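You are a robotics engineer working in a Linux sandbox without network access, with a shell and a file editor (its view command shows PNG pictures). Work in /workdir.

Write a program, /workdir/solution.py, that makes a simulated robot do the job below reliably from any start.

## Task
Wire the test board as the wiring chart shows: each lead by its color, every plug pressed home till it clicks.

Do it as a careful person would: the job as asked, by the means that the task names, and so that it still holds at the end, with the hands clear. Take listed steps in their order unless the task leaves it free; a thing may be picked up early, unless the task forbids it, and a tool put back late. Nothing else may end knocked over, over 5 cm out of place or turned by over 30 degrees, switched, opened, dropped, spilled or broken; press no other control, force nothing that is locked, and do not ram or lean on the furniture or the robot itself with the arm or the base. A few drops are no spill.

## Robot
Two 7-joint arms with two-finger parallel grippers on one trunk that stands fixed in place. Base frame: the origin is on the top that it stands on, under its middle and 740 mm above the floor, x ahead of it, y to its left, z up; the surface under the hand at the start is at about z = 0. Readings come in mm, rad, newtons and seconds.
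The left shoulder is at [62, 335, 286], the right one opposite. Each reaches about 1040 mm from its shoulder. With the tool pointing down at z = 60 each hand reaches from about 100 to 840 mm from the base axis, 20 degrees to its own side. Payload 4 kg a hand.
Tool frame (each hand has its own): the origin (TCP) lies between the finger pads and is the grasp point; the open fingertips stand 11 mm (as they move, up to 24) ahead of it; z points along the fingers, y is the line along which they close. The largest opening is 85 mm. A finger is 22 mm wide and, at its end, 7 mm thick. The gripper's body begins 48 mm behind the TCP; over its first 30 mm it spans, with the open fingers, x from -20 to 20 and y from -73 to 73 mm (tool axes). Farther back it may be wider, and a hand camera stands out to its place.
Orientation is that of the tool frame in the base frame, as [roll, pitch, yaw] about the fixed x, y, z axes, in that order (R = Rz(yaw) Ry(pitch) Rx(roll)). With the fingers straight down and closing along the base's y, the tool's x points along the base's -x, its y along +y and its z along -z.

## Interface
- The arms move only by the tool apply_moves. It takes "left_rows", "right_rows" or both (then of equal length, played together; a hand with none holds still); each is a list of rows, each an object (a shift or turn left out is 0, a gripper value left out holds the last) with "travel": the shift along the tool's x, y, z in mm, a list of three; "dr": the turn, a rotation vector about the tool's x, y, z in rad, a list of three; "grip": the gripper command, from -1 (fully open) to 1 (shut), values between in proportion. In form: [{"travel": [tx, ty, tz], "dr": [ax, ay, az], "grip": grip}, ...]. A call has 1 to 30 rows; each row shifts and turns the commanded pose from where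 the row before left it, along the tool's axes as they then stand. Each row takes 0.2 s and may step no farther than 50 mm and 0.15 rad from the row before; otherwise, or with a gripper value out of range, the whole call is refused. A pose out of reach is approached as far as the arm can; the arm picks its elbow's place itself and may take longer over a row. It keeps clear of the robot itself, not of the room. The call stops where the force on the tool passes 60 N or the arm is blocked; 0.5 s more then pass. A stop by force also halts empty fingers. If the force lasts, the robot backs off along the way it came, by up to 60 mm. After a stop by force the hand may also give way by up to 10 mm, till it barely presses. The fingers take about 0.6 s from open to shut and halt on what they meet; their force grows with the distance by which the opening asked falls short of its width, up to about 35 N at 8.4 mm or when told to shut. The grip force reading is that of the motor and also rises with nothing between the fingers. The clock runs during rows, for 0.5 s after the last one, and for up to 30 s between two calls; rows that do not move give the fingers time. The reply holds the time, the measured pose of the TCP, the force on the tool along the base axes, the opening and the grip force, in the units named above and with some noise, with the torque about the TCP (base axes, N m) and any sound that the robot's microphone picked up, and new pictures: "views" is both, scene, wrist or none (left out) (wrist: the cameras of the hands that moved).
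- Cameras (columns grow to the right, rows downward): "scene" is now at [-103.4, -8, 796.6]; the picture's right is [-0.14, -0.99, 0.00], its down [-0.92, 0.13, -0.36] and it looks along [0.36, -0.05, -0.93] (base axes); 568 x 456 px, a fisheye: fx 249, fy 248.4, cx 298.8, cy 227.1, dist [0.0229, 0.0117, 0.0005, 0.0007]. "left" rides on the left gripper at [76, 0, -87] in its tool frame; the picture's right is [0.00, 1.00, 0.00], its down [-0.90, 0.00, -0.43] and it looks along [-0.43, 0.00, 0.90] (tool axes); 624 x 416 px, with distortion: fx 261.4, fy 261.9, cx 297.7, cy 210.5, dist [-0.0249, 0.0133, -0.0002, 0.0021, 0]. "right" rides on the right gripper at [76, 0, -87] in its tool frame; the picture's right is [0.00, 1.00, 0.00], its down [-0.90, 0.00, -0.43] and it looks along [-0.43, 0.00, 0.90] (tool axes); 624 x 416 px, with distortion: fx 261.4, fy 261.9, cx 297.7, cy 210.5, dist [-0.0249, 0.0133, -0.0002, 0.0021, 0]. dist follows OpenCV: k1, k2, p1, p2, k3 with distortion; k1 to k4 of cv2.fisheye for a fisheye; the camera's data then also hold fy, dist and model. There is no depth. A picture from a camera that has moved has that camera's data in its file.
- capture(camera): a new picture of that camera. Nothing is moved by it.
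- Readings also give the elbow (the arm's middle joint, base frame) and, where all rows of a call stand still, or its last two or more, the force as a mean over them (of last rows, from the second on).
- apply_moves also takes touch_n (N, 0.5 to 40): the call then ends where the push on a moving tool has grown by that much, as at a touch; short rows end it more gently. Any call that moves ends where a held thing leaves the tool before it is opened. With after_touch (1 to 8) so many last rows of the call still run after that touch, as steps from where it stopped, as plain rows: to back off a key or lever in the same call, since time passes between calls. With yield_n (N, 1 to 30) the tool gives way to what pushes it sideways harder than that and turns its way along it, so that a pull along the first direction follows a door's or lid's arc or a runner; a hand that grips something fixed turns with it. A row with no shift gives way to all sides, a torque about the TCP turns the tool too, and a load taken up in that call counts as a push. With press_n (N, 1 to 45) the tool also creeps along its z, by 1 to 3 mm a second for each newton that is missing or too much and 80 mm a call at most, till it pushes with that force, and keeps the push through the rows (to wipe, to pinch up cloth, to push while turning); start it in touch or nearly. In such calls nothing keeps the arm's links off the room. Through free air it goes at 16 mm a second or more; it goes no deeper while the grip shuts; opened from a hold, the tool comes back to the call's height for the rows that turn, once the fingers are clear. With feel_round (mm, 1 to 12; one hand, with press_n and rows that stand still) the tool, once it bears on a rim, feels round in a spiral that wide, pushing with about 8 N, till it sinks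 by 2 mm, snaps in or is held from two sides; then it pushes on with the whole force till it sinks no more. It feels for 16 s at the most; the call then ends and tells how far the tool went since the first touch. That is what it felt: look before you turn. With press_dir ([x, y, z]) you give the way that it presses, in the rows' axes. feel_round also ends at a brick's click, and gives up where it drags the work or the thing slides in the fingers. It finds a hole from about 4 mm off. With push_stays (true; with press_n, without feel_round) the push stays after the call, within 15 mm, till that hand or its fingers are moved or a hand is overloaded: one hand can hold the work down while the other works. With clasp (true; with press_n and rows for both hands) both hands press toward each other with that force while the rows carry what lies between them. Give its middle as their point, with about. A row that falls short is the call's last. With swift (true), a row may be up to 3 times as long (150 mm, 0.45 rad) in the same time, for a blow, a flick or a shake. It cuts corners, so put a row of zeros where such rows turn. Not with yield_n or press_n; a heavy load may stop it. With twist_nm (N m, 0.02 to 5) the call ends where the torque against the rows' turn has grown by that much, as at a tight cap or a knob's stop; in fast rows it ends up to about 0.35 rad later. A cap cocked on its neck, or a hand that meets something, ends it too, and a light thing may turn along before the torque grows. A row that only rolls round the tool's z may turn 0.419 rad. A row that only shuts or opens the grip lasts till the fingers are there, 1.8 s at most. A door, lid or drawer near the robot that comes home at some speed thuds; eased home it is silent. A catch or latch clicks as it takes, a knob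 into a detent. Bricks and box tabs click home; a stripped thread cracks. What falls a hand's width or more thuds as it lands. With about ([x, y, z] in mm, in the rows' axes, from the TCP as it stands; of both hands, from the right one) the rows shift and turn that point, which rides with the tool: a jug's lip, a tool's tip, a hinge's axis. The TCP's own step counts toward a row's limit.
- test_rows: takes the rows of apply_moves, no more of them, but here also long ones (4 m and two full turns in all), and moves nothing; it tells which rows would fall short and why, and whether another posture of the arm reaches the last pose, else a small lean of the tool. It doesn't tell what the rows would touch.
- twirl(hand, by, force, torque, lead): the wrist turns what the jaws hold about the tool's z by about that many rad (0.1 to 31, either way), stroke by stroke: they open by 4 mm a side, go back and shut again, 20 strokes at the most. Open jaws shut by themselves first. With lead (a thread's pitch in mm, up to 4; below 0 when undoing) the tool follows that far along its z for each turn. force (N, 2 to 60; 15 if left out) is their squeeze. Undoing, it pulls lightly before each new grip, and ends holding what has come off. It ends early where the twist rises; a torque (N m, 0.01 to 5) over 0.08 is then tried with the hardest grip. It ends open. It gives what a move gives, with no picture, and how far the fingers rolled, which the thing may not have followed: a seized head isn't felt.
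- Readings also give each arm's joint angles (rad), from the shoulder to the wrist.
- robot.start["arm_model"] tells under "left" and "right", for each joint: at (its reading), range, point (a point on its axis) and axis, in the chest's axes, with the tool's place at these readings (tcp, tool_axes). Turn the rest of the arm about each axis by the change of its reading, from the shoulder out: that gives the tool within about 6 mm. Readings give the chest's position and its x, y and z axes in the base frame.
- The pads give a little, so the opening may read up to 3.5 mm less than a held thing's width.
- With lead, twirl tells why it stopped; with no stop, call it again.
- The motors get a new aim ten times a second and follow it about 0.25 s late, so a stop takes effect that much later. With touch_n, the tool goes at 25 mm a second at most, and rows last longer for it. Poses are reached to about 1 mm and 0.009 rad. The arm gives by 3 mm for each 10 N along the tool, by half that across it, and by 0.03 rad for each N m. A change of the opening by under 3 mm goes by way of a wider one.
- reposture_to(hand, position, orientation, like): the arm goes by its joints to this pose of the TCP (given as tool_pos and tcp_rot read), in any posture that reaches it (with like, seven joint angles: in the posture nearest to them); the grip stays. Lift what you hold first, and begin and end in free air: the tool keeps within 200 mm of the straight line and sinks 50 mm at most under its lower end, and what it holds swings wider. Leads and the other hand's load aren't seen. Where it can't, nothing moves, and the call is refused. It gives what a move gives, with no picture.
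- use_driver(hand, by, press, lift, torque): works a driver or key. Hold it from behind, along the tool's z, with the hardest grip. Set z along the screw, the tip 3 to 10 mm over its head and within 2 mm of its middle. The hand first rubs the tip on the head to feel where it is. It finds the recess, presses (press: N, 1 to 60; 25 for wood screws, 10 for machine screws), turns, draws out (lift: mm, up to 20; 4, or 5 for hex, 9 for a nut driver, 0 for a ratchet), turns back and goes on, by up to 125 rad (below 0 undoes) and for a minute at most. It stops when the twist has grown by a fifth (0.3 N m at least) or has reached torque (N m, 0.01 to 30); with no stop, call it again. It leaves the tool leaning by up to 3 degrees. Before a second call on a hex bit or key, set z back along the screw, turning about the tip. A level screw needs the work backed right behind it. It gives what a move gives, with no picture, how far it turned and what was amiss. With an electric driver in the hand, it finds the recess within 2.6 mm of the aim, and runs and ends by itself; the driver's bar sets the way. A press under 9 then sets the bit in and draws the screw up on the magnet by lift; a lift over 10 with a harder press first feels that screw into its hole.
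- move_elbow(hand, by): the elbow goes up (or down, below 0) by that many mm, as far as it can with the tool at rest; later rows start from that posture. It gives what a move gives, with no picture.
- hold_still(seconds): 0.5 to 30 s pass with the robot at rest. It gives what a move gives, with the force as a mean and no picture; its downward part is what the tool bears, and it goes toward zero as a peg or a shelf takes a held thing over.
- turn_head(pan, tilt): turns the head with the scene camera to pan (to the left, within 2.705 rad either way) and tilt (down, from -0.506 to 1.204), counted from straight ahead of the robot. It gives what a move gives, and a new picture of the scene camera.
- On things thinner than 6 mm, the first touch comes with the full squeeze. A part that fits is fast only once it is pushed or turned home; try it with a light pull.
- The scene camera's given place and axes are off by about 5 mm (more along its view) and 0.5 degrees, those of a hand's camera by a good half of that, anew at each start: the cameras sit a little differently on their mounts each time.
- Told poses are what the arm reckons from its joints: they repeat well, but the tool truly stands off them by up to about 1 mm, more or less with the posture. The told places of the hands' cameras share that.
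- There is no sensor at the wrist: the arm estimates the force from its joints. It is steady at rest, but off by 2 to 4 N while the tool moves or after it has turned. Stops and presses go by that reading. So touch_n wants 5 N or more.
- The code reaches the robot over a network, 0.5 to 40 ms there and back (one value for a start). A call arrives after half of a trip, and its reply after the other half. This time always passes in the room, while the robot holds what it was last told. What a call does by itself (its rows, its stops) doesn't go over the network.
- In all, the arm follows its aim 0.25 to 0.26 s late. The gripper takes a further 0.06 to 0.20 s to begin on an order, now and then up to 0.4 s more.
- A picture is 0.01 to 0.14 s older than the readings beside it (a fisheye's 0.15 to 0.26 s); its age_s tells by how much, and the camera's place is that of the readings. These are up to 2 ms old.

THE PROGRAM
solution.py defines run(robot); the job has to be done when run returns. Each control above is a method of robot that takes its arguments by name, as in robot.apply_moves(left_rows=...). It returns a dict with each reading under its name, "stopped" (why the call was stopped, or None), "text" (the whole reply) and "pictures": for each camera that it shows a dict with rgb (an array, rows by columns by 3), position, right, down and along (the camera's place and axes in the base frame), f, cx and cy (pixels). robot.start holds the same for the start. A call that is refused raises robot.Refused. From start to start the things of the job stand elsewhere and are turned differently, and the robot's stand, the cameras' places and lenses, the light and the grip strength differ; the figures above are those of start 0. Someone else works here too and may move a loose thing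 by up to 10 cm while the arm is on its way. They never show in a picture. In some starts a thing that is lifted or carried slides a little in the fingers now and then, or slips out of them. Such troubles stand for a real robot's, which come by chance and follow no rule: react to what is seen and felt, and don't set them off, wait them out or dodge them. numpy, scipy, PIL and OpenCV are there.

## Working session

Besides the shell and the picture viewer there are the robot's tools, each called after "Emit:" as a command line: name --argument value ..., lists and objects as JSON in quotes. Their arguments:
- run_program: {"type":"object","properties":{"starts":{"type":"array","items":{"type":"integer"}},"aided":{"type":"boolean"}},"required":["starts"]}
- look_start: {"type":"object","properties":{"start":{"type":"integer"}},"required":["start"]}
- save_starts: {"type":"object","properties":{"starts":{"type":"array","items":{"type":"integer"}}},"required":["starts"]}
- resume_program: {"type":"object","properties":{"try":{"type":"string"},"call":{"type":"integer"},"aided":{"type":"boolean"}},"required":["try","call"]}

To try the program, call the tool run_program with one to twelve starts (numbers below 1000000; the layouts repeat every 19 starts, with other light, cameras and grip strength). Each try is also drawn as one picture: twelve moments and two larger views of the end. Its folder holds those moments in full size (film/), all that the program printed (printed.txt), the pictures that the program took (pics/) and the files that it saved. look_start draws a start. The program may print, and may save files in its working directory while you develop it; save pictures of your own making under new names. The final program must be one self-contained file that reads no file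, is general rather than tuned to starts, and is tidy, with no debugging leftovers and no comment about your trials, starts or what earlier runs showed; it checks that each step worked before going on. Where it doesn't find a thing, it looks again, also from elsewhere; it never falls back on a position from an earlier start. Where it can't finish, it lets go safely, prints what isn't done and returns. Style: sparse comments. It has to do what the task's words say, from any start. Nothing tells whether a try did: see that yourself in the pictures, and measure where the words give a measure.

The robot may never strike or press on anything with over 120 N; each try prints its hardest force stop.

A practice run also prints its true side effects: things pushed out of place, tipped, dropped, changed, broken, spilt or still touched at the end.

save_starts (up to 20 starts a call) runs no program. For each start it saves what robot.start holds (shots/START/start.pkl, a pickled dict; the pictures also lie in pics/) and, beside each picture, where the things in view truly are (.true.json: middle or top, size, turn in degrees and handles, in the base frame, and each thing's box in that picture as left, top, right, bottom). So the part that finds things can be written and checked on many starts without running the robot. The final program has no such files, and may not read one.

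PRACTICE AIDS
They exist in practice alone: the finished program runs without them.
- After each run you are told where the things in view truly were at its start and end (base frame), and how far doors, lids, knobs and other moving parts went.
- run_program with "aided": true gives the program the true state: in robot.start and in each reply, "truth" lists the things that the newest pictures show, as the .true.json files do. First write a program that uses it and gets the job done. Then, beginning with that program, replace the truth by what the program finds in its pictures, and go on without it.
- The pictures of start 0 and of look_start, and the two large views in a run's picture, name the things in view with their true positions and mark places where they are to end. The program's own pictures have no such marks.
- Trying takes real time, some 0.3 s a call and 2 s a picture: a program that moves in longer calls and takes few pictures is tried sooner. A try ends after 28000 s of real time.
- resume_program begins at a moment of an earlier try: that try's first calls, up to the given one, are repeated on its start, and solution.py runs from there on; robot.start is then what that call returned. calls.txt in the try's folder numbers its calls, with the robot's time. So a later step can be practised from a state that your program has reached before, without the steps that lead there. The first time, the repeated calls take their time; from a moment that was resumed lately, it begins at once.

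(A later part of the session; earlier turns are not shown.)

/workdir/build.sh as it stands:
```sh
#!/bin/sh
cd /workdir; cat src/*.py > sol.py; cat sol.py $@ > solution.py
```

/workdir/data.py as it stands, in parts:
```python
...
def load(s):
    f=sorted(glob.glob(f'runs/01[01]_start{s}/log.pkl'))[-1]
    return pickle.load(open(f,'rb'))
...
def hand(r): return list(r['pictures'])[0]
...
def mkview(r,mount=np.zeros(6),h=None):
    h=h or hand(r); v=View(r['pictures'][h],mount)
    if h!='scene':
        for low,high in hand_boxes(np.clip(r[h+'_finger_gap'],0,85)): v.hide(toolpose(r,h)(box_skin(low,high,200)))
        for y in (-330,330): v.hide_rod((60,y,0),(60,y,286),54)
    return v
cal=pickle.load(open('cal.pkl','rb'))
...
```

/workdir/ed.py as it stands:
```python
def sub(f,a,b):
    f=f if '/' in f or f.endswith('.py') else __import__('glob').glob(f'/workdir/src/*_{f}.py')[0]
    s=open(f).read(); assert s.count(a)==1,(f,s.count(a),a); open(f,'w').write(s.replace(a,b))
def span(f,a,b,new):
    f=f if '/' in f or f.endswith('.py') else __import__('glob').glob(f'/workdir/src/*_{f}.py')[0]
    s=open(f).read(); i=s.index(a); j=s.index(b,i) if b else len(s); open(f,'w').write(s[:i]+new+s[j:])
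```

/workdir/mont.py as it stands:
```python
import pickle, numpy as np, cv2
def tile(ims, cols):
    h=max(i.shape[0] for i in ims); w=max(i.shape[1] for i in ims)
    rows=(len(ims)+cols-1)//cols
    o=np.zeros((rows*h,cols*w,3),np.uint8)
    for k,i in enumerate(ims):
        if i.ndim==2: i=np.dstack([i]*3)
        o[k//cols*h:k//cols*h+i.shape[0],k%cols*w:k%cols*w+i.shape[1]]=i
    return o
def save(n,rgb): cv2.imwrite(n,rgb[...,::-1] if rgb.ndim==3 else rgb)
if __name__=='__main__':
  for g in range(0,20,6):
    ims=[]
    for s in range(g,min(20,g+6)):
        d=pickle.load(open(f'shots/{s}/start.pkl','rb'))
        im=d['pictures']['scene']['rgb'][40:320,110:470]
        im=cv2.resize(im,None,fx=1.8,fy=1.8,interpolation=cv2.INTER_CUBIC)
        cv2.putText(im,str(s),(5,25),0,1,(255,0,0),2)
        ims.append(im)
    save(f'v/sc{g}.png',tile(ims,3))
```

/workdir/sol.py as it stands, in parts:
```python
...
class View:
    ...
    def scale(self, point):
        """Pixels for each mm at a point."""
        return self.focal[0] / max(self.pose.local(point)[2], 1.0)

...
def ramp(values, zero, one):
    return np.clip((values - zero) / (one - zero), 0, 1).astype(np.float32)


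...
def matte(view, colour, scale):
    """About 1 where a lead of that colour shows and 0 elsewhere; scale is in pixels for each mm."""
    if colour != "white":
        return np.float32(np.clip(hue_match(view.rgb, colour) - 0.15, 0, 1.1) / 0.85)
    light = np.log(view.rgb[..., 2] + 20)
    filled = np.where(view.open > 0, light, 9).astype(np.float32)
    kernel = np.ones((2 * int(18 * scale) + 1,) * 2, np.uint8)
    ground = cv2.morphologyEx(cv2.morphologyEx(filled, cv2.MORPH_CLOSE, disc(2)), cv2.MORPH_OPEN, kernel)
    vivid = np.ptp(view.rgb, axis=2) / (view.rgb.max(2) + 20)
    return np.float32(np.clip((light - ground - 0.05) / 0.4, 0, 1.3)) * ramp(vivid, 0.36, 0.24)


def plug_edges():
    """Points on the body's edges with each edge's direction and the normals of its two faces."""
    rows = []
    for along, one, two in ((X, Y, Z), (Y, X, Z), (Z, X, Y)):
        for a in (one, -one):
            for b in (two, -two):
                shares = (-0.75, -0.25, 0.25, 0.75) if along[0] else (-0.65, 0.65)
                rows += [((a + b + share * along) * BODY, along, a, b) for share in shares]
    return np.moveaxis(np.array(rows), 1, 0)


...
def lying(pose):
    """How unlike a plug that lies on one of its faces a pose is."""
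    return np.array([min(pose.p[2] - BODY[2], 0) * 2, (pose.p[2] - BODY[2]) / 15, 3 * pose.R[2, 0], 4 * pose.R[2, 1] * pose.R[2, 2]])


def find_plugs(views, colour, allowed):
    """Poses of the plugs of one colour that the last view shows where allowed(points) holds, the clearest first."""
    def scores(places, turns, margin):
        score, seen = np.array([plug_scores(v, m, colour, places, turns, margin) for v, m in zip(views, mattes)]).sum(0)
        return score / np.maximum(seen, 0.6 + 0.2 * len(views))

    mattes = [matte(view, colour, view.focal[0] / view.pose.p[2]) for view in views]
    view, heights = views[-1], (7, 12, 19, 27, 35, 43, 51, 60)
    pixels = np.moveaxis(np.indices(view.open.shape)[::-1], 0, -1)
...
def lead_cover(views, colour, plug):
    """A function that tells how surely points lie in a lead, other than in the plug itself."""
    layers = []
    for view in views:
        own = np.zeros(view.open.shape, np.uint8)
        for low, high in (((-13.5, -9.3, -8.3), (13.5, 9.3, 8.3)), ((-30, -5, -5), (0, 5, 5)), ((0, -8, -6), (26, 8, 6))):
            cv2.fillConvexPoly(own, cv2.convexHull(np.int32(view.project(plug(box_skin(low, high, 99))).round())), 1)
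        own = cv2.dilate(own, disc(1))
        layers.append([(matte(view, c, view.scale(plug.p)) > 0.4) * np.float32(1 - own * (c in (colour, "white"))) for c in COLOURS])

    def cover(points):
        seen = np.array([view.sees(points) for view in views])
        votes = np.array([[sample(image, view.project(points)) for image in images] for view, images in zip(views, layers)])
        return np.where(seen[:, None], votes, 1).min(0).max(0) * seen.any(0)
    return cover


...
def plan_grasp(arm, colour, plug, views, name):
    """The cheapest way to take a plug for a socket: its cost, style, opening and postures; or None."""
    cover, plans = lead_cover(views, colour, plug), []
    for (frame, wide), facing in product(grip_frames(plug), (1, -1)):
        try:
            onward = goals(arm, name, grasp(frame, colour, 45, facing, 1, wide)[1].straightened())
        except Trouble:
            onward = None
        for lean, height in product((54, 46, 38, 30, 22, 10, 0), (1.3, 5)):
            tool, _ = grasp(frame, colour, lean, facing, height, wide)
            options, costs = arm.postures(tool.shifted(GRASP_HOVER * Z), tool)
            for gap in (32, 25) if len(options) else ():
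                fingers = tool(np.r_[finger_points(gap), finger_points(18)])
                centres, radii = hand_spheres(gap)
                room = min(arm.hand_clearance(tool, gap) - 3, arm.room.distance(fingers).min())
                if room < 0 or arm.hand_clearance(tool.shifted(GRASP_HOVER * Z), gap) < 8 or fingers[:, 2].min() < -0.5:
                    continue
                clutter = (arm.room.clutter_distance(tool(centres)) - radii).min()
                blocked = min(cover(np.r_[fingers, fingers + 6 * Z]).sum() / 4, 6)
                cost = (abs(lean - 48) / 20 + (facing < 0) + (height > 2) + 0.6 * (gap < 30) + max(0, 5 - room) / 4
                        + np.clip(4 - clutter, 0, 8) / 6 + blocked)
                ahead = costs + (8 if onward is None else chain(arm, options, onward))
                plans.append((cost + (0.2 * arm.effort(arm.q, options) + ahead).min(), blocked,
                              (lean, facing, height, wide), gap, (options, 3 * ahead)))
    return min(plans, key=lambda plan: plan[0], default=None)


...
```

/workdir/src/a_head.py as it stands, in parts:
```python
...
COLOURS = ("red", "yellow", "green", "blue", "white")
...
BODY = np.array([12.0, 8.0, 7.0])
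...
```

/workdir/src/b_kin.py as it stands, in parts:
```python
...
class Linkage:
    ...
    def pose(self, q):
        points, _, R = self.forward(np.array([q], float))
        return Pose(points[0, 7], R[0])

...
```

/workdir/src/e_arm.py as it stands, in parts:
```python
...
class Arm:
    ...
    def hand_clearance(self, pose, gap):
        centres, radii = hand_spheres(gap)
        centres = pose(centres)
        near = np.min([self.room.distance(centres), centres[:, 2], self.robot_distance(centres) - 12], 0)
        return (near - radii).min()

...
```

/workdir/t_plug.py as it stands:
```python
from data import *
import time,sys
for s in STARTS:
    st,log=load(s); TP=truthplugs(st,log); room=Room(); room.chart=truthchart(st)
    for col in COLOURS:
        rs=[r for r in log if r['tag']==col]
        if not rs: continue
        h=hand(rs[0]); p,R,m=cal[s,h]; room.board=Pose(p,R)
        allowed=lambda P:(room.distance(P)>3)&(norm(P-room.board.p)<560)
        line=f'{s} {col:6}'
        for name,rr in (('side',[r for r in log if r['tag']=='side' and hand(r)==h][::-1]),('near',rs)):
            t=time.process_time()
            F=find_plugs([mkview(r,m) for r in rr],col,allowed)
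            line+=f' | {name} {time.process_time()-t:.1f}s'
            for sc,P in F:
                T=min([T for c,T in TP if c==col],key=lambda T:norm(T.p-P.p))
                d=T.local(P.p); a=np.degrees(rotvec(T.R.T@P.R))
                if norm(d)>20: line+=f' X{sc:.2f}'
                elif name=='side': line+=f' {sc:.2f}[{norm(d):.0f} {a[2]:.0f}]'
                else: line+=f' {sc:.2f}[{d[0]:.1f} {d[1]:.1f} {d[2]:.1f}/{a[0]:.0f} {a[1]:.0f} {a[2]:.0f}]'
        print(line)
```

```bash
cd /workdir && cat > t_mat.py <<'E'
from data import *
K=dict(red=(255,0,0),yellow=(255,230,0),green=(0,200,0),blue=(40,80,255),white=(255,255,255))
def paint(v,scale):
    o=np.zeros(v.rgb.shape)
    for c in COLOURS: o+=np.clip(matte(v,c,scale),0,1)[...,None]*K[c]
    return np.uint8(np.clip(o,0,255)*v.open[...,None]+40*(1-v.open[...,None]))
if __name__=='__main__':
  ims=[]
  for s,c in ((1,'blue'),(4,'red'),(6,'green'),(2,'green')):
    st,log=load(s)
    for r in [r for r in log if r['tag']==c]:
        v=mkview(r,cal[s,hand(r)][2]); ims+=[np.uint8(v.rgb)[:300,70:530],paint(v,1.4)[:300,70:530]]
  save('v/a.png',tile(ims,4))
E
python t_mat.py
```

```text
(no output)
```

View /workdir/v/a.png

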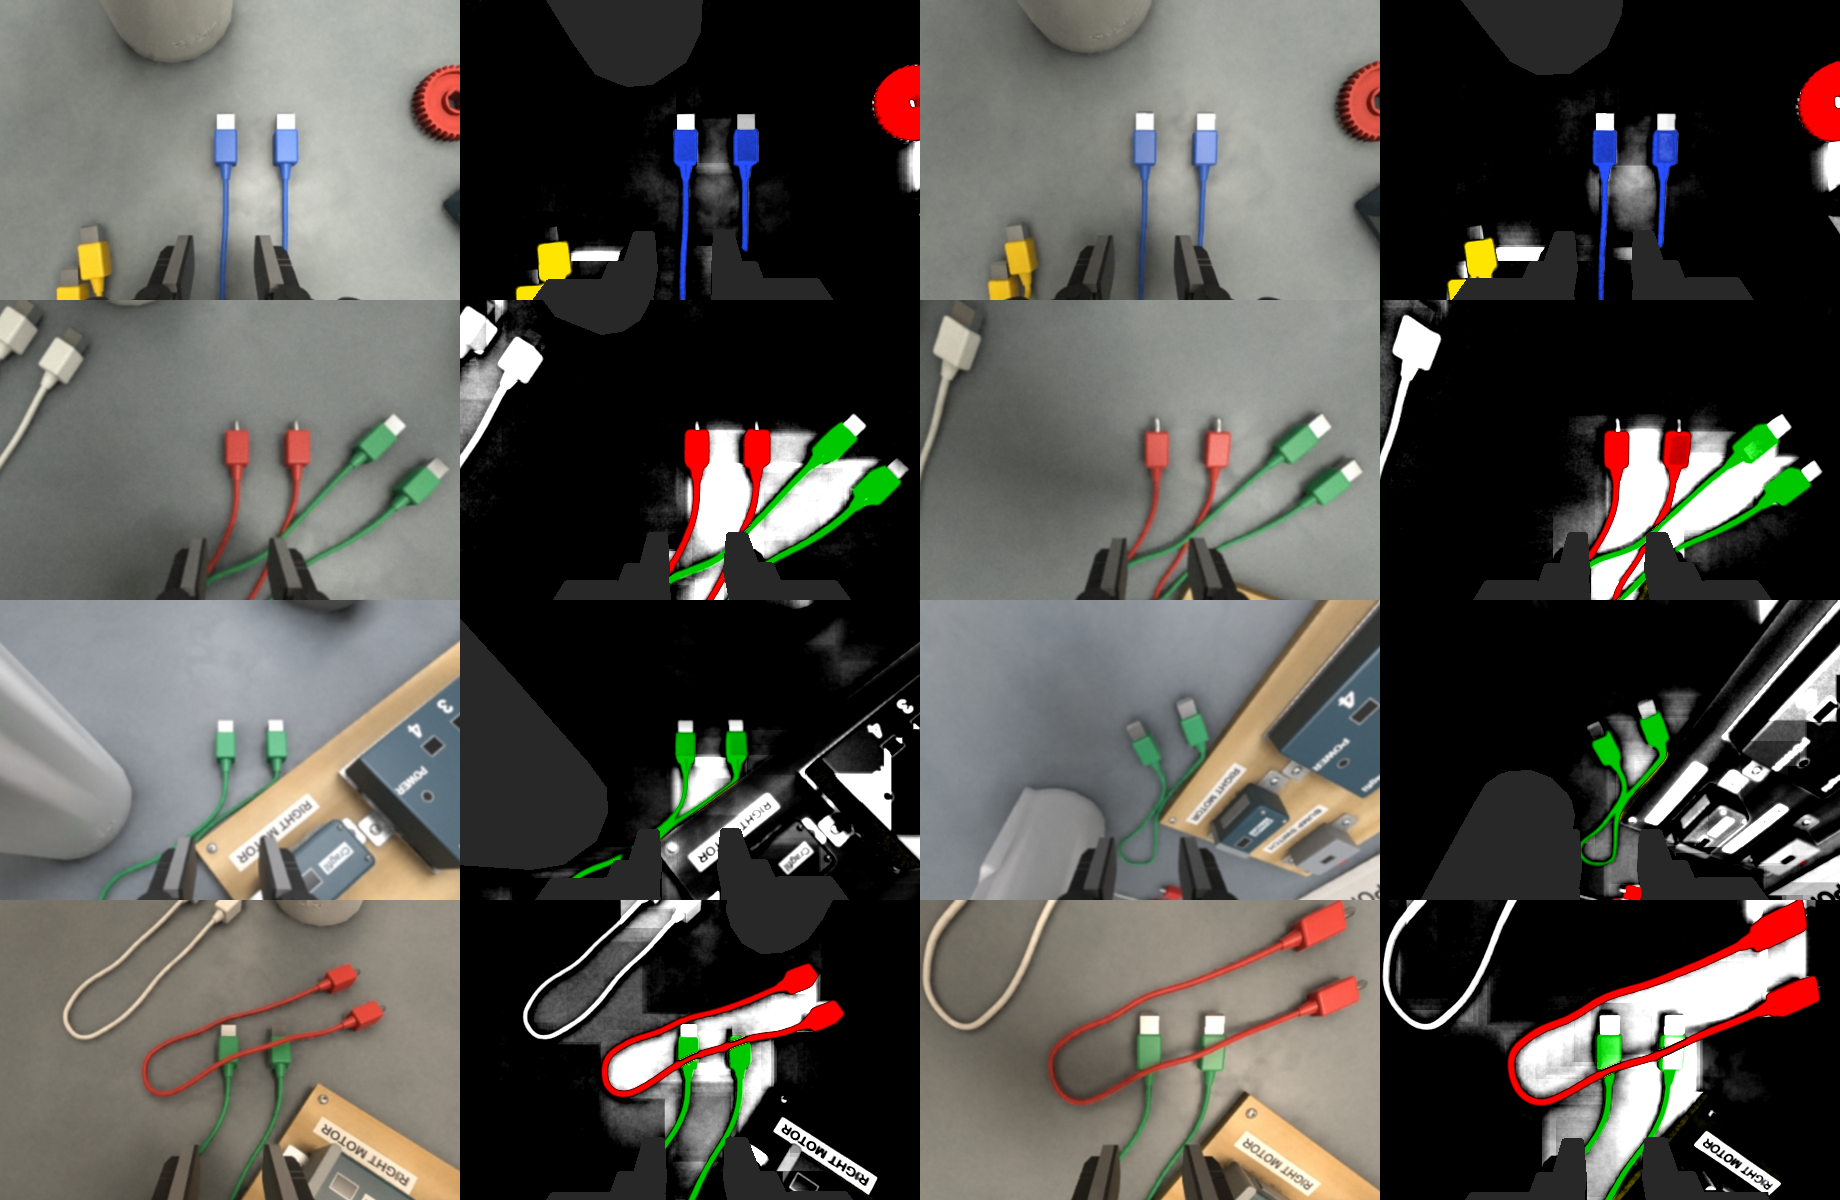

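```bash
cd /workdir && python - <<'E'
from ed import *
span('plug','    light = np.log(view.rgb[..., 2] + 20)','def plug_edges','''    blue = view.rgb[..., 2]
    usual = np.median(blue[view.open > 0])
    speckle = 255 * (np.indices(blue.shape).sum(0) % 2)
    ground = cv2.medianBlur(np.uint8(np.where((view.open > 0) & (blue > 0.55 * usual), blue, speckle)), 2 * int(45 * min(scale, 2)) + 1)
    light = np.log((blue + 20) / (np.clip(ground, 0.7 * usual, 1.6 * usual) + 20))
    vivid = np.ptp(view.rgb, axis=2) / (view.rgb.max(2) + 20)
    return np.float32(np.clip((light - 0.04) / 0.38, 0, 1.3)) * ramp(vivid, 0.33, 0.22)


''')
sub('plan','for gap in (32, 25) if','for gap in (32, 26, 22) if')
sub('plan','0.6 * (gap < 30)','(32 - gap) ** 2 / 60')
sub('plan','arm.hand_clearance(tool, gap) - 3','arm.hand_clearance(tool, gap) - 1')
sub('plan','(matte(view, c, view.scale(plug.p)) > 0.4)','(matte(view, c, view.scale(plug.p)) > 0.5)')
sub('t_mat.py',"((1,'blue'),(4,'red'),(6,'green'),(2,'green'))","((1,'blue'),(8,'white'),(6,'green'),(7,'white'))")
E
./build.sh dbg.py; python t_mat.py; python t_plug.py | grep white | cut -c1-170 & python t_plan.py | sed -E 's#/s[0-9]+/i[0-9]+##g'; wait
```

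```text
1 white  | side 0.9s 0.97[2 1] 0.96[1 0] X0.47 | near 1.0s 1.00[0.4 -0.0 -0.0/-0 -9 -0] 0.96[0.8 -0.3 2.3/-10 -11 -1]
2 white  | side 0.9s 0.96[1 -1] 0.95[1 1] | near 0.6s 0.93[0.8 0.5 -0.0/2 30 0] 0.93[-1.0 2.7 -0.0/11 44 6]
3 white  | side 1.0s 0.99[2 1] 0.97[1 2] | near 0.6s 0.95[-2.9 -1.2 -0.1/0 57 1] 0.91[-1.2 -0.6 7.9/-7 13 -3]
4 white  | side 0.8s 0.89[1 2] 0.56[2 175] X0.41 | near 0.6s 0.95[-1.1 -1.6 -0.0/-2 58 -0] 0.92[0.1 -1.6 3.2/-10 -12 0]
5 white  | side 0.9s 0.52[5 -4] 0.49[4 -6] X0.42 | near 0.6s 0.96[-0.4 0.2 -0.1/-10 -14 -0] 0.85[-2.0 2.1 -0.0/0 3 -0]
6 white  | side 1.0s 0.95[5 1] 0.92[6 1] | near 0.5s 0.87[2.7 0.0 4.5/-15 -0 -2] 0.78[3.0 -0.2 3.0/-11 -1 -1]
7 white  | side 1.0s 1.00[3 1] 1.00[1 1] X0.31 | near 0.7s 0.96[-0.1 -2.3 2.3/-9 -11 -1] 0.93[-1.1 -1.9 -0.1/1 -0 -0]
8 white  | side 0.8s 0.91[3 -1] 0.72[5 -4] | near 0.5s 1.00[-0.6 0.6 -0.1/-2 -12 -1] 0.97[-0.9 -0.5 0.6/-8 -13 -1] 0.45[-15.4 -2.7 1.1/7 -2 -159]
9 white  | side 1.0s 0.94[10 2] 0.90[10 3] 0.40[15 165] | near 0.6s 0.97[0.5 0.7 -0.0/-10 -17 1] 0.84[-1.3 1.1 -0.1/-9 -1 -2]
10 white  | side 0.7s 0.54[4 -3] X0.33 | near 0.4s 0.98[0.7 -1.3 0.0/-1 -11 0]
12 white  | side 0.7s 0.82[2 3] 0.75[7 -0] X0.38 | near 0.5s 1.00[-0.2 0.9 -0.1/-2 -17 -0] 0.93[-0.5 -0.3 1.1/-9 -8 -1]
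14 white  | side 1.0s 0.98[3 2] 0.86[2 0] 0.45[15 157] | near 0.4s 0.90[-1.8 0.9 -0.1/-1 -6 -0] 0.83[-0.6 2.0 2.4/-7 -11 2]
1 b:1.2/b0.0/46/1/32 b:1.4/b0.0/46/1/32 w:1.9/b0.0/46/1/32 w:2.4/b0.0/46/1/32 r:1.6/b0.0/46/1/32 r:1.5/b0.0/46/1/32 y:3.0/b0.0/30/1/32 y:9.1/b6.0/30/1/32 g:2.3/b0.0/38/1/32 g:3.4/b0.0/30/1/32 17
2 b:1.2/b0.0/46/1/32 b:1.6/b0.0/38/1/32 w:2.1/b0.0/46/1/32 w:2.2/b0.0/46/1/32 r:1.6/b0.0/46/1/32 r:1.6/b0.0/46/1/32 y:3.6/b0.7/38/5/32 y:3.0/b0.0/46/1/26 g:8.9/b6.0/38/1/32 g:9.0/b6.0/46/1/32 17
3 b:1.4/b0.0/46/1/32 b:1.5/b0.0/46/1/32 w:1.5/b0.0/46/1/32 w:2.0/b0.0/46/1/32 r:1.2/b0.0/46/1/32 r:1.2/b0.0/46/1/32 y:2.4/b0.0/46/1/32 y:3.1/b0.0/30/1/32 g:2.6/b0.0/38/1/32 g:3.7/b0.0/22/1/32 16
4 b:1.1/b0.0/46/1/32 b:1.4/b0.0/46/1/32 w:1.5/b0.0/46/1/32 w:2.0/b0.0/46/1/32 r:2.4/b0.2/46/1/32 r:2.1/b0.0/46/1/32 y:4.0/b1.5/46/1/32 y:NONE g:1.7/b0.0/38/1/32 g:2.9/b0.0/46/1/32 16
5 b:1.7/b0.0/46/1/32 b:1.6/b0.0/46/1/32 w:2.6/b1.1/38/1/32 w:1.7/b0.0/46/1/32 r:1.6/b0.0/38/1/32 r:1.6/b0.0/38/1/32 y:4.0/b0.0/38/1/32 y:2.9/b0.0/22/1/32 g:1.4/b0.0/46/1/32 g:2.3/b0.0/46/1/32 16
6 b:2.5/b0.0/46/1/32 b:2.5/b0.0/46/1/32 w:NONE w:3.5/b0.0/54/1/32 r:2.7/b0.0/38/1/32 r:1.4/b0.0/46/1/32 y:1.9/b0.0/46/1/32 y:4.4/b0.0/46/1/22 g:NONE g:NONE 11
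7 b:2.5/b0.0/46/1/32 b:1.7/b0.0/46/1/32 w:1.6/b0.0/46/1/32 w:2.1/b0.0/46/1/32 r:1.2/b0.0/46/1/32 r:1.3/b0.0/46/1/32 y:2.4/b0.0/46/1/32 y:2.3/b0.0/46/1/32 g:3.7/b0.0/46/1/26 g:8.8/b6.0/46/1/32 18
8 b:1.5/b0.0/46/1/32 b:1.7/b0.0/46/1/32 w:1.2/b0.0/46/1/32 w:1.6/b0.0/46/1/32 r:1.3/b0.0/46/1/32 r:6.9/b3.9/30/5/32 y:4.1/b0.0/46/1/32 y:2.5/b0.0/46/1/32 g:1.5/b0.0/46/1/32 g:2.9/b0.0/46/1/32 17
9 b:2.1/b0.0/46/1/32 b:2.1/b0.0/46/1/32 w:2.2/b0.0/46/1/32 w:2.1/b0.0/46/1/32 r:2.1/b0.0/46/1/32 r:1.2/b0.0/46/1/32 y:8.5/b6.0/46/1/32 y:8.6/b6.0/46/1/32 g:NONE g:3.5/b0.0/38/1/32 13
10 b:1.9/b0.0/46/1/32 b:1.8/b0.0/46/1/32 w:1.1/b0.0/46/1/32 w:1.6/b0.0/46/1/32 r:1.3/b0.0/46/1/32 r:1.3/b0.0/46/1/32 y:2.1/b0.0/46/1/32 y:1.5/b0.0/46/1/32 g:NONE g:3.5/b0.0/30/1/32 15
12 b:1.2/b0.0/46/1/32 b:2.6/b0.0/38/1/26 w:1.5/b0.0/46/1/32 w:2.0/b0.0/46/1/32 r:1.1/b0.0/46/1/32 r:1.3/b0.0/46/1/32 y:2.4/b0.0/46/1/32 y:1.6/b0.0/46/1/32 g:3.2/b0.0/22/1/32 g:3.3/b0.0/38/1/32 16
14 b:1.5/b0.0/46/1/32 b:1.7/b0.0/46/1/32 w:1.6/b0.0/46/1/32 w:2.1/b0.0/46/1/32 r:2.0/b0.0/38/1/32 r:2.0/b0.0/38/1/32 y:NONE y:2.1/b0.0/46/1/32 g:1.9/b0.0/46/1/32 g:2.7/b0.0/46/1/32 15
```

View /workdir/v/a.png

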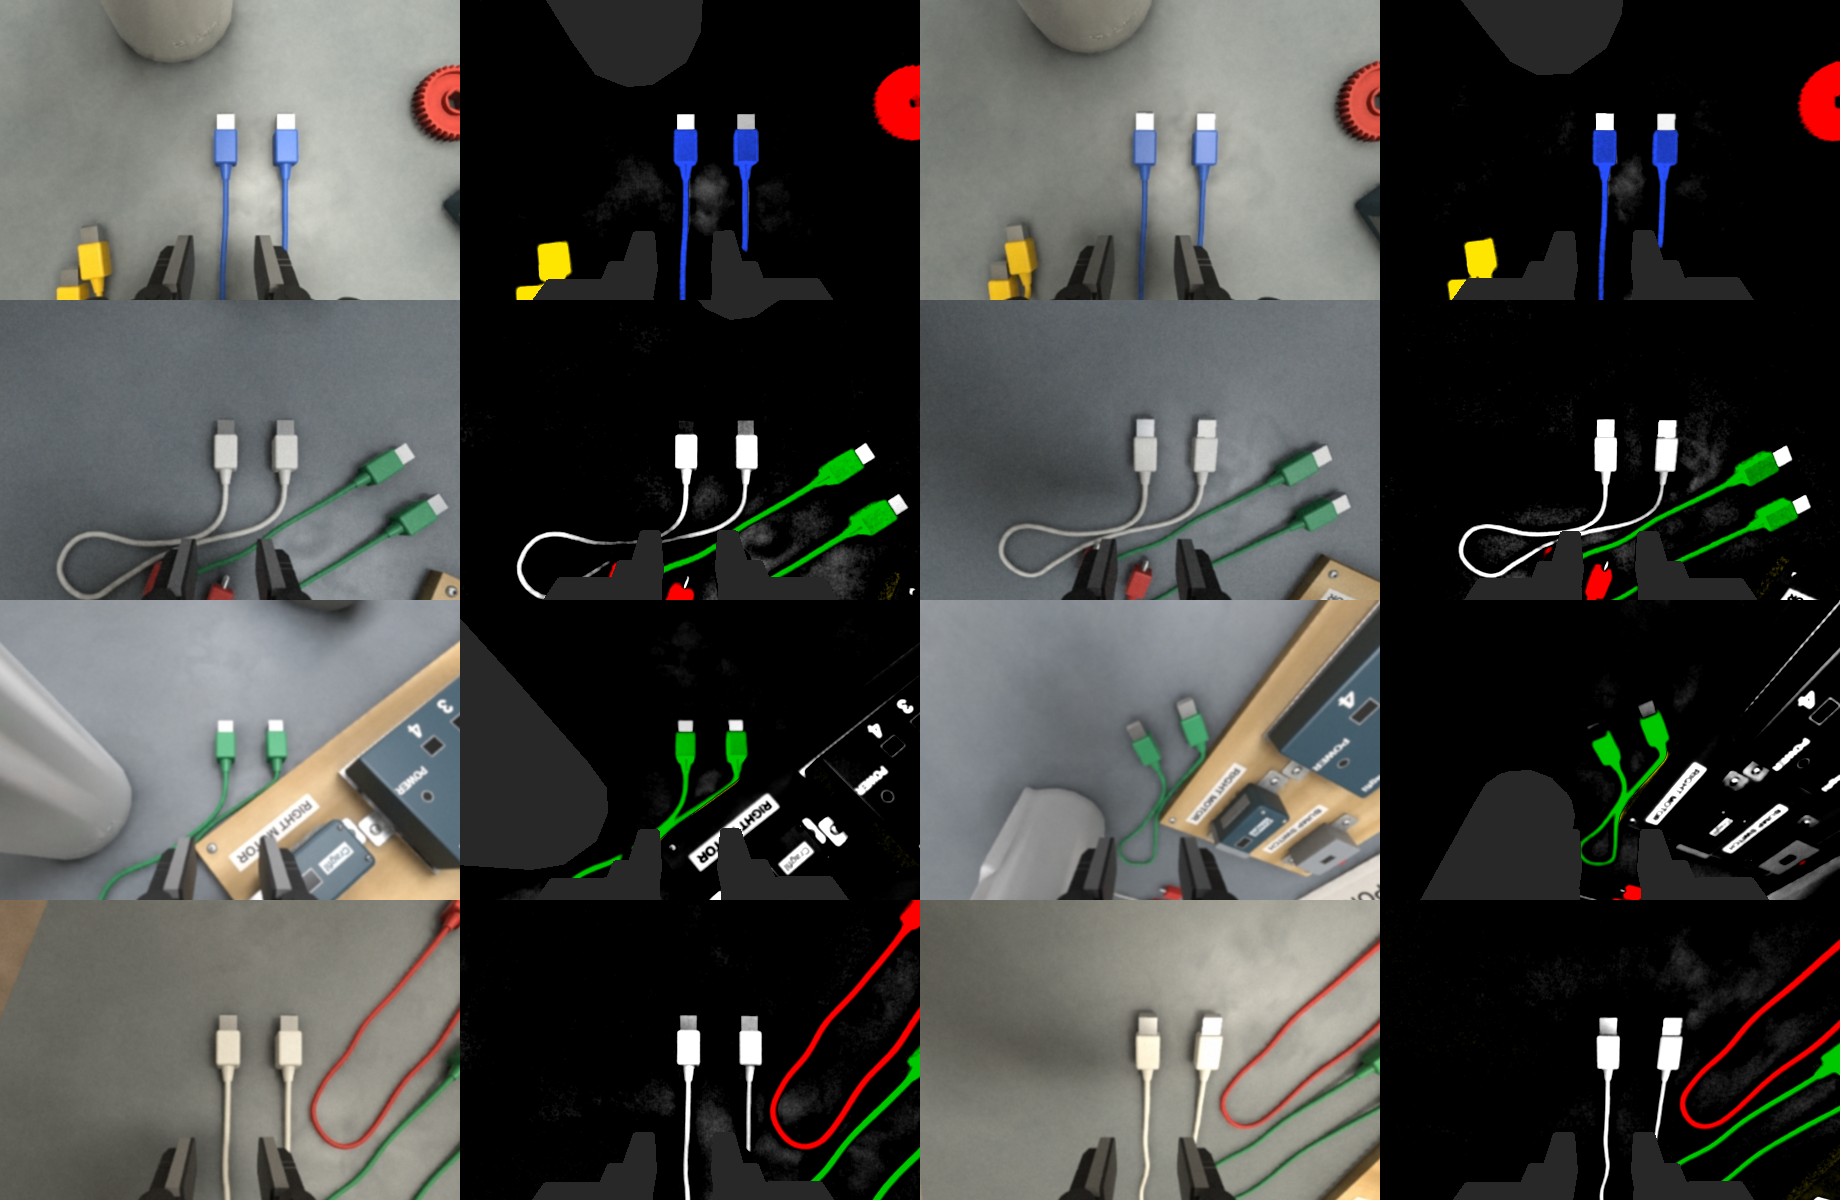

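```bash
cd /workdir && python - <<'E'
from ed import *
span('plug','    return np.array([min(pose.p[2] - BODY[2], 0)','def find_plugs','''    up = pose.R[2]
    lowest = pose.p[2] - max(abs(up) @ BODY, abs(up) @ (23, 2.5, 2.5))
    return np.array([2 * min(lowest, 0), (pose.p[2] - BODY[2]) / 12, 5 * up[0], 5 * up[1] * up[2]])


''')
E
./build.sh dbg.py
```

```text
(no output)
```

Emit:
run_program --starts '[0,3,8]' --aided true

```text
start 0: the program ran to its end; ended at 840 s after 453 calls; force stops 0; side effects: none; picture: runs/012_start0/film.png
truly, at the start (base frame, mm): red lead middle [346.0, -381.0, 3.0]; red plug middle [233.0, -376.0, 7.0], turned -104.0 degrees; yellow lead middle [353.0, 284.0, 3.0]; yellow plug middle [242.0, 256.0, 7.0], turned -65.0 degrees; yellow plug middle [259.0, 217.0, 7.0], turned -65.0 degrees; green lead middle [245.0, -233.0, 3.0]; green plug middle [161.0, -152.0, 7.0], turned -96.0 degrees; green plug middle [157.0, -194.0, 7.0], turned -96.0 degrees; blue lead middle [240.0, 205.0, 9.0]; blue plug middle [133.0, 246.0, 7.0], turned -99.0 degrees; blue plug middle [127.0, 204.0, 7.0], turned -99.0 degrees; white lead middle [248.0, -389.0, 4.0]; wiring chart middle [612.0, -21.0, 133.0], turned -87.0 degrees
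truly, at the end (base frame, mm): red lead middle [397.0, -14.0, 73.0]; yellow lead middle [393.0, 135.0, 77.0]; yellow plug middle [315.0, 117.0, 56.0], turned -89.0 degrees; yellow plug middle [308.0, 200.0, 10.0], turned -37.0 degrees; green lead middle [361.0, -108.0, 104.0]; blue lead middle [421.0, 33.0, 73.0]; blue plug middle [419.0, 117.0, 56.0], turned -90.0 degrees; white lead middle [424.0, -126.0, 122.0]; green gear middle [240.0, 550.0, 6.0], turned 46.0 degrees; brass pinion middle [320.0, 560.0, 12.0], turned 29.0 degrees; black pinion middle [320.0, 500.0, 6.0], turned 80.0 degrees; red gear middle [240.0, 455.0, 6.0], turned 97.0 degrees; lift motor middle [325.0, 430.0, 17.0], turned -86.0 degrees; cover plate middle [410.0, 497.0, 20.0], turned -90.0 degrees; plate rest middle [410.0, 495.0, 7.0], turned -90.0 degrees
e stopped in row 11 (right hand): the force on the tool change
[806 #437]   push [ 1.   0.3 -0.6] [-0.6  0.2  1.4] snap stopped in row 5 (right hand): it sank and bears again, or i
[808 #438]   push [ 0.9  0.3 -0.7] [-3.  -3.6 17.8] None 
[811 #440] SEATED ('PORT 3', 'green')
[829 #447] inspect yellow ['0.88 [310.6 200.2  10. ] h-37 [-0.1 -0.2  1. ]']
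yellow lead: no hand can get at the yellow plug
[839 #452] END 9 cpu 60 ['snap', 'snap', 'snap', 'snap', 'snap', 'snap', 'snap', 'snap', 'snap']

start 3: the program ran to its end; ended at 903 s after 477 calls; force stops 0; side effects: none; picture: runs/012_start3/film.png
truly, at the start (base frame, mm): red lead middle [284.0, -265.0, 3.0]; red plug middle [178.0, -226.0, 7.0], turned -100.0 degrees; red plug middle [171.0, -267.0, 7.0], turned -100.0 degrees; yellow lead middle [303.0, 198.0, 12.0]; yellow plug middle [197.0, 167.0, 7.0], turned -66.0 degrees; yellow plug middle [214.0, 129.0, 7.0], turned -65.0 degrees; green lead middle [286.0, -209.0, 15.0]; green plug middle [207.0, -131.0, 7.0], turned -84.0 degrees; green plug middle [212.0, -173.0, 7.0], turned -83.0 degrees; blue lead middle [362.0, 266.0, 3.0]; blue plug middle [261.0, 322.0, 7.0], turned -109.0 degrees; blue plug middle [248.0, 282.0, 7.0], turned -109.0 degrees; white lead middle [237.0, -455.0, 3.0]; white plug middle [161.0, -369.0, 7.0], turned -128.0 degrees; wiring chart middle [606.0, 21.0, 133.0], turned -91.0 degrees
truly, at the end (base frame, mm): red lead middle [432.0, -55.0, 78.0]; red plug middle [325.0, -84.0, 55.0], turned -61.0 degrees; red plug middle [431.0, -58.0, 60.0], turned -60.0 degrees; yellow lead middle [391.0, 187.0, 55.0]; yellow plug middle [337.0, 296.0, 11.0], turned -117.0 degrees; yellow plug middle [315.0, 118.0, 56.0], turned -90.0 degrees; green lead middle [349.0, -108.0, 115.0]; green plug middle [315.0, -183.0, 56.0], turned -90.0 degrees; green plug middle [303.0, -22.0, 53.0], turned -90.0 degrees; blue lead middle [425.0, 51.0, 74.0]; blue plug middle [355.0, 40.0, 53.0], turned -89.0 degrees; blue plug middle [419.0, 117.0, 56.0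], turned 90.0 degrees; white lead middle [427.0, -82.0, 70.0]; white plug middle [355.0, -53.0, 56.0], turned -90.0 degrees; green gear middle [240.0, 550.0, 6.0], turned 46.0 degrees; brass pinion middle [320.0, 560.0, 12.0], turned 29.0 degrees
.  20.6] 8.0 tilt 0 true [-5.6 -1.5 24.5] 10 -90.0
[881 #469]   push [ 2.1  0.2 14.1] [ 3.6 -0.9  1.1] None stopped in row 7 (right hand): the force on the tool changed
[890 #470]   push [0.6 0.3 3.4] [ 0.7 -1.9  1.9] snap stopped in row 5 (right hand): it sank and bears again, or i
[891 #471]   push [0.7 0.4 3.3] [-1.5 -5.3 18.9] None 
[894 #473] SEATED ('PORT 3', 'green')
[902 #476] END 10 cpu 55 ['snap', 'snap', 'snap', 'snap', 'snap', 'snap', 'snap', 'snap', 'pop,', 'thud', 'snap', 'snap']

start 8: the program ran to its end; ended at 847 s after 467 calls; force stops 0; side effects: none; picture: runs/012_start8/film.png
truly, at the start (base frame, mm): red lead middle [449.0, -268.0, 3.0]; red plug middle [336.0, -256.0, 7.0], turned -86.0 degrees; red plug middle [339.0, -298.0, 7.0], turned -86.0 degrees; yellow lead middle [234.0, 291.0, 3.0]; yellow plug middle [134.0, 256.0, 7.0], turned -77.0 degrees; yellow plug middle [143.0, 215.0, 7.0], turned -77.0 degrees; green lead middle [306.0, -234.0, 3.0]; green plug middle [222.0, -155.0, 7.0], turned -123.0 degrees; green plug middle [199.0, -190.0, 7.0], turned -123.0 degrees; blue lead middle [256.0, 462.0, 3.0]; white lead middle [315.0, -308.0, 3.0]; white plug middle [219.0, -258.0, 7.0], turned -65.0 degrees; white plug middle [237.0, -296.0, 7.0], turned -65.0 degrees; wiring chart middle [614.0, 118.0, 133.0], turned -90.0 degrees; lift motor middle [325.0, 530.0, 17.0], turned -86.0 degrees
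truly, at the end (base frame, mm): red lead middle [411.0, 6.0, 68.0]; red plug middle [324.0, 16.0, 54.0], turned -61.0 degrees; yellow lead middle [254.0, 159.0, 86.0]; yellow plug middle [302.0, 109.0, 53.0], turned -90.0 degrees; yellow plug middle [315.0, 217.0, 56.0], turned 89.0 degrees; green lead middle [358.0, 9.0, 97.0]; green plug middle [315.0, -83.0, 56.0], turned -90.0 degrees; blue lead middle [381.0, 239.0, 96.0]; blue plug middle [355.0, 140.0, 53.0], turned -90.0 degrees; blue plug middle [420.0, 217.0, 56.0], turned -90.0 degrees; white lead middle [408.0, -82.0, 55.0]; white plug middle [420.0, -70.0, 50.0], turned -89.0 degrees; white plug middle [372.0, -179.0, 8.0], turned 26.0 degrees; red gear middle [240.0, 555.0, 6.0], turned 97.0 degrees; black pinion middle [320.0, 600.0, 6.0], turned 80.0 degrees; brass pinion middle [320.0, 660.0, 12.0], turned 29.0 degrees
[-6.5  0.  21.2] 8.0 tilt 0 true [-6.4 -0.3 23.6] 9 90.0
[818 #456]   push [-0.5  0.2 12. ] [0.  0.5 0.6] None stopped in row 8 (right hand): the force on the tool changed
[826 #457]   push [-1.   0.   0.4] [-0.8  1.6 -1.3] snap stopped in row 5 (right hand): it sank and bears again, or i
[828 #458]   push [-1.2  1.  -0.1] [-2.6 -2.5 16.2] None 
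[831 #460] SEATED ('PORT 3', 'green')
[846 #466] END 10 cpu 59 ['snap', 'snap', 'snap', 'snap', 'pop', 'snap', 'snap', 'snap', 'snap', 'snap', 'snap']
```

```bash
cd /workdir; cat runs/012_start0/printed.txt | cut -c1-260 | grep -v '^ *$' | head -70
```

```text
[108 #46] {'red': ('BATTERY', 'POWER'), 'yellow': ('LEFT MOTOR', 'PORT 2'), 'green': ('RIGHT MOTOR', 'PORT 3'), 'blue': ('INTAKE MOTOR', 'PORT 5'), 'white': ('BUMP SWITCH', 'PORT 8')} [(array([360.6, -19.2,   0.6]), array([2.7, 3.3, 0.2, 0. , 0. , 0. ])), (arr
{'red': [[232.0, -377.0, 10.0], [242.0, -336.0, 8.0], [243.0, 469.0, 9.0], [234.0, 443.0, 9.0]], 'yellow': [[261.0, 216.0, 11.0], [245.0, 255.0, 10.0]], 'green': [[163.0, -153.0, 13.0], [158.0, -194.0, 9.0], [242.0, 566.0, 8.0], [225.0, 543.0, 8.0]], 'blue': [
[129 #51] inspect blue ['0.93 [129.6 204.8   6.5] h-9 [ 0. -0.  1.]', '0.93 [135.9 246.7   5.9] h-10 [ 0. -0.  1.]']
[129 #51]  plans left PORT 5 ['1.9 b0.0 (46, 1, 1.3, True) 32', '2.1 b0.0 (46, 1, 1.3, True) 32']
[132 #54]  hover 0.98 [129.8 204.6   7. ] h-9 [ 0. -0.  1.] ([127.0, 204.0, 7.0], -9.0, 90)
[138 #58]  held gap 16.1 [-5.4  0.  21.8] 44.0 tilt 90 true [-3.8 -0.  23.5] 91 -100.0
[144 #60]  station [-43.  112.7  71.4] -90
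    [-1.1 -3.8 -0.6] 8.9    [-0.8 -3.5 -0.7] 9.3    [-1.3 -2.9  1. ] 9.0    [-1.2 -2.6 -0.2] 9.3[155 #70]  held gap 16.1 [-7.4  0.  20.6] 8.0 tilt 32 true [-6.9 -0.2 23.1] 35 180.0
[163 #73]  held gap 16.1 [-7.4  0.  20.6] 8.0 tilt 0 true [-6.9 -0.2 23.3] 3 90.0
[166 #75]   push [-1.  -0.6  6.2] [-1.2 -1.3  0.1] None stopped in row 10 (left hand): the force on the tool changed
[175 #76]   push [-0.9 -0.3  0.7] [-1.6 -1.8 -0.3] snap stopped in row 5 (left hand): it sank and bears again, or is
[176 #77]   push [-0.9 -0.4  0.6] [-4.9  1.2 19. ] None 
[180 #79] SEATED ('PORT 5', 'blue')
[201 #92] inspect blue ['0.94 [228.3 187.6   8.9] h-12 [-0.2 -0.   1. ]']
[201 #92]  plans left INTAKE MOTOR ['2.0 b0.0 (38, 1, 1.3, True) 32']
[223 #98]  hover 0.98 [228.5 187.6   9. ] h-12 [-0.1 -0.1  1. ] ([226.0, 187.0, 9.0], -10.0, 78)
[229 #102]  held gap 16.1 [-4.1  0.  22.4] 52.0 tilt 90 true [-0.5  0.1 22.1] 78 -102.0
[237 #107]  station [ 82.6 149.   70.9] 0
    [ 3.3 -0.6  0.2] 8.7    [ 4.1 -1.  -0.4] 9.1    [ 4.  -1.  -0.2] 9.4    [ 4.5 -0.5  0.3] 9.4[247 #117]  held gap 16.1 [-6.5  0.  21.2] 8.0 tilt 32 true [-3.5  0.1 22.8] 28 -90.0
[252 #120]  held gap 16.1 [-6.5  0.  21.2] 8.0 tilt 0 true [-3.1  0.  22.6] 4 -90.0
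[255 #122]   push [ 0.  -0.2  6. ] [-0.4 -0.6  1. ] None stopped in row 10 (left hand): the force on the tool changed
[266 #123]   push [0.2 0.3 0.7] [ 0.3 -1.5  0.3] snap stopped in row 5 (left hand): it sank and bears again, or is
[267 #124]   push [0.4 0.3 0.7] [-4.   1.5 18.8] None 
[271 #126] SEATED ('INTAKE MOTOR', 'blue')
[292 #135] inspect white ['0.86 [ 135.6 -422.6    7. ] h4 [0. 0. 1.]', '0.72 [ 133.3 -380.7    6.8] h5 [-0.  0.  1.]']
[292 #135]  plans right BUMP SWITCH ['1.1 b0.0 (46, 1, 1.3, True) 32', '1.1 b0.0 (46, 1, 1.3, True) 32']
[297 #138]  hover 1.00 [ 135.2 -380.5    6.6] h5 [-0.  0.  1.] ([135.0, -380.0, 7.0], 4.0, 90)
[302 #142]  held gap 16.1 [-5.4  0.  21.8] 44.0 tilt 90 true [-4.8 -0.4 21.2] 90 -85.0
[308 #145]  station [ -20.7 -165.    71.4] 0
    [ 3.4  0.5 -2. ] 9.3    [ 4.4  0.3 -0.5] 8.7    [ 2.3 -0.4 -0.8] 8.9    [ 2.3  0.  -0.2] 9.4[319 #155]  held gap 16.1 [-7.4  0.  20.6] 8.0 tilt 32 true [-7.   0.1 20.9] 33 -90.0
[325 #159]  held gap 16.1 [-7.4  0.  20.6] 8.0 tilt 0 true [-6.7 -0.4 20.8] 1 -90.0
[328 #161]   push [2.4 0.8 9.4] [ 2.9  0.7 -0.3] None stopped in row 9 (right hand): the force on the tool changed
[331 #162]   push [ 2.2  0.6 -1.2] [0.1 1.1 0.8] snap stopped in row 5 (right hand): it sank and bears again, or i
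[332 #163]   push [ 2.3  0.7 -1.4] [-4.7 -1.  17.5] None 
[336 #165] SEATED ('BUMP SWITCH', 'white')
[357 #175] inspect white []
[366 #179] inspect white ['0.43 [294.7 644.   10.4] h-91 [0.1 0.  1. ]', '0.41 [367.8 654.1  11. ] h79 [-0.1 -0.   1. ]']
[385 #186] inspect white ['0.75 [ 275.2 -397.6    8.4] h47 [-0.1  0.   1. ]']
[385 #186]  plans right PORT 8 ['7.5 b6.0 (46, 1, 1.3, True) 32']
white lead: another lead lies in the way of the white plug
[396 #193] inspect white ['0.67 [ 274.8 -400.    14.8] h52 [ 0.3 -0.4  0.9]']
[396 #193]  plans right PORT 8 ['2.5 b0.0 (46, 1, 1.3, True) 32']
[402 #197]  hover 0.43 [ 275.4 -399.3   13.5] h53 [ 0.3 -0.3  0.9] ([274.0, -397.0, 9.0], 133.0, 87)
[408 #201]  held gap 14.4 [-5.4  0.  21.8] 44.0 tilt 107 true [-9.3  0.5 23.7] 90 141.0
[418 #204]  station [ -5.  -87.   67.4] -90
    [-0.6  0.3  0.3] 8.1    [ 1.  -0.5 -0.5] 8.6    [ 1.4  0.6 -0.9] 8.4    [ 1.3 -1.   0.2] 8.6[429 #214]  held gap 13.9 [-7.4  0.  20.6] 8.0 tilt 32 true [-9.6 -0.3 22.9] 44 -90.0
[435 #218]  held gap 13.9 [-7.4  0.  20.6] 8.0 tilt 0 true [-9.9 -0.5 23.3] 12 -90.0
[439 #220]   push [ 1.  -0.8  4.5] [ 0.3 -1.3 -0.5] None stopped in row 11 (right hand): the force on the tool change
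[456 #221]   push [1.1 0.7 2.3] [ -7.  -14.4  10.1] None 
[458 #222]   push [ 0.8  6.  -2.4] [-7.6 -7.9 19.9] snap 
[459 #223]   push [ 0.7  6.  -2.4] [-7.4 -7.5 17.8] None 
[463 #225] SEATED ('PORT 8', 'white')
[478 #232] inspect red ['0.97 [ 242.2 -335.5    6.7] h-14 [0. 0. 1.]', '0.97 [ 233.4 -374.3    6.7] h-10 [ 0. -0.  1.]']
[478 #232]  plans right POWER ['1.1 b0.0 (46, 1, 1.3, True) 32', '1.2 b0.0 (46, 1, 1.3, True) 32']
[486 #236]  hover 1.00 [ 242.4 -335.4    6.6] h-14 [0. 0. 1.] ([243.0, -335.0, 7.0], -14.0, 90)
[491 #240]  held gap 16.1 [-5.4  0.  21.8] 44.0 tilt 90 true [-5.5 -0.6 20.8] 90 -104.0
[497 #243]  station [ -23.6 -137.    69.7] 0
    [2.9 0.2 0.6] 9.0    [ 3.2 -0.5  0.7] 8.8    [ 3.8 -0.5 -0.8] 9.2    [ 3.1  1.6 -0.9] 8.8[508 #253]  held gap 16.1 [-7.4  0.  20.6] 8.0 tilt 32 true [-7.6  0.1 20.3] 33 -90.0
[513 #257]  held gap 16.1 [-7.4  0.  20.6] 8.0 tilt 0 true [-7.8  0.3 20.9] 1 -60.0
[516 #259]   push [0.7 0.5 4. ] [ 0.7  0.5 -2.1] None stopped in row 9 (right hand): the force on the tool changed
[519 #260]   push [ 0.8  0.5 -1. ] [ 0.3 -1.   1.3] snap stopped in row 5 (right hand): it sank and bears again, or i
[520 #261]   push [ 0.8  0.5 -1.1] [-1.8 -4.2 17.6] None 
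[524 #263] SEATED ('POWER', 'red')
[533 #269] inspect red ['0.97 [ 318.9 -282.6    9.7] h53 [-0.2 -0.   1. ]', '0.30 [ 310.  -290.7   15.3] h30 [0.  0.1 1. ]']
[533 #269]  plans right BATTERY ['7.7 b6.0 (30, 1, 1.3, True) 32']
red lead: another lead lies in the way of the red plug
[545 #277] inspect red ['0.98 [ 319.  -283.     9.5] h53 [-0.2 -0.1  1. ]']
[545 #277]  plans right BATTERY ['2.6 b0.7 (30, 1, 1.3, True) 32']
[553 #281]  hover 0.99 [ 318.9 -282.7    9.2] h53 [-0.2 -0.1  1. ] ([320.0, -282.0, 9.0], 54.0, 79)
[559 #285]  held gap 16.1 [-2.4  0.  22.6] 60.0 tilt 90 true [-2.1  0.4 19.5] 79 -37.0
```

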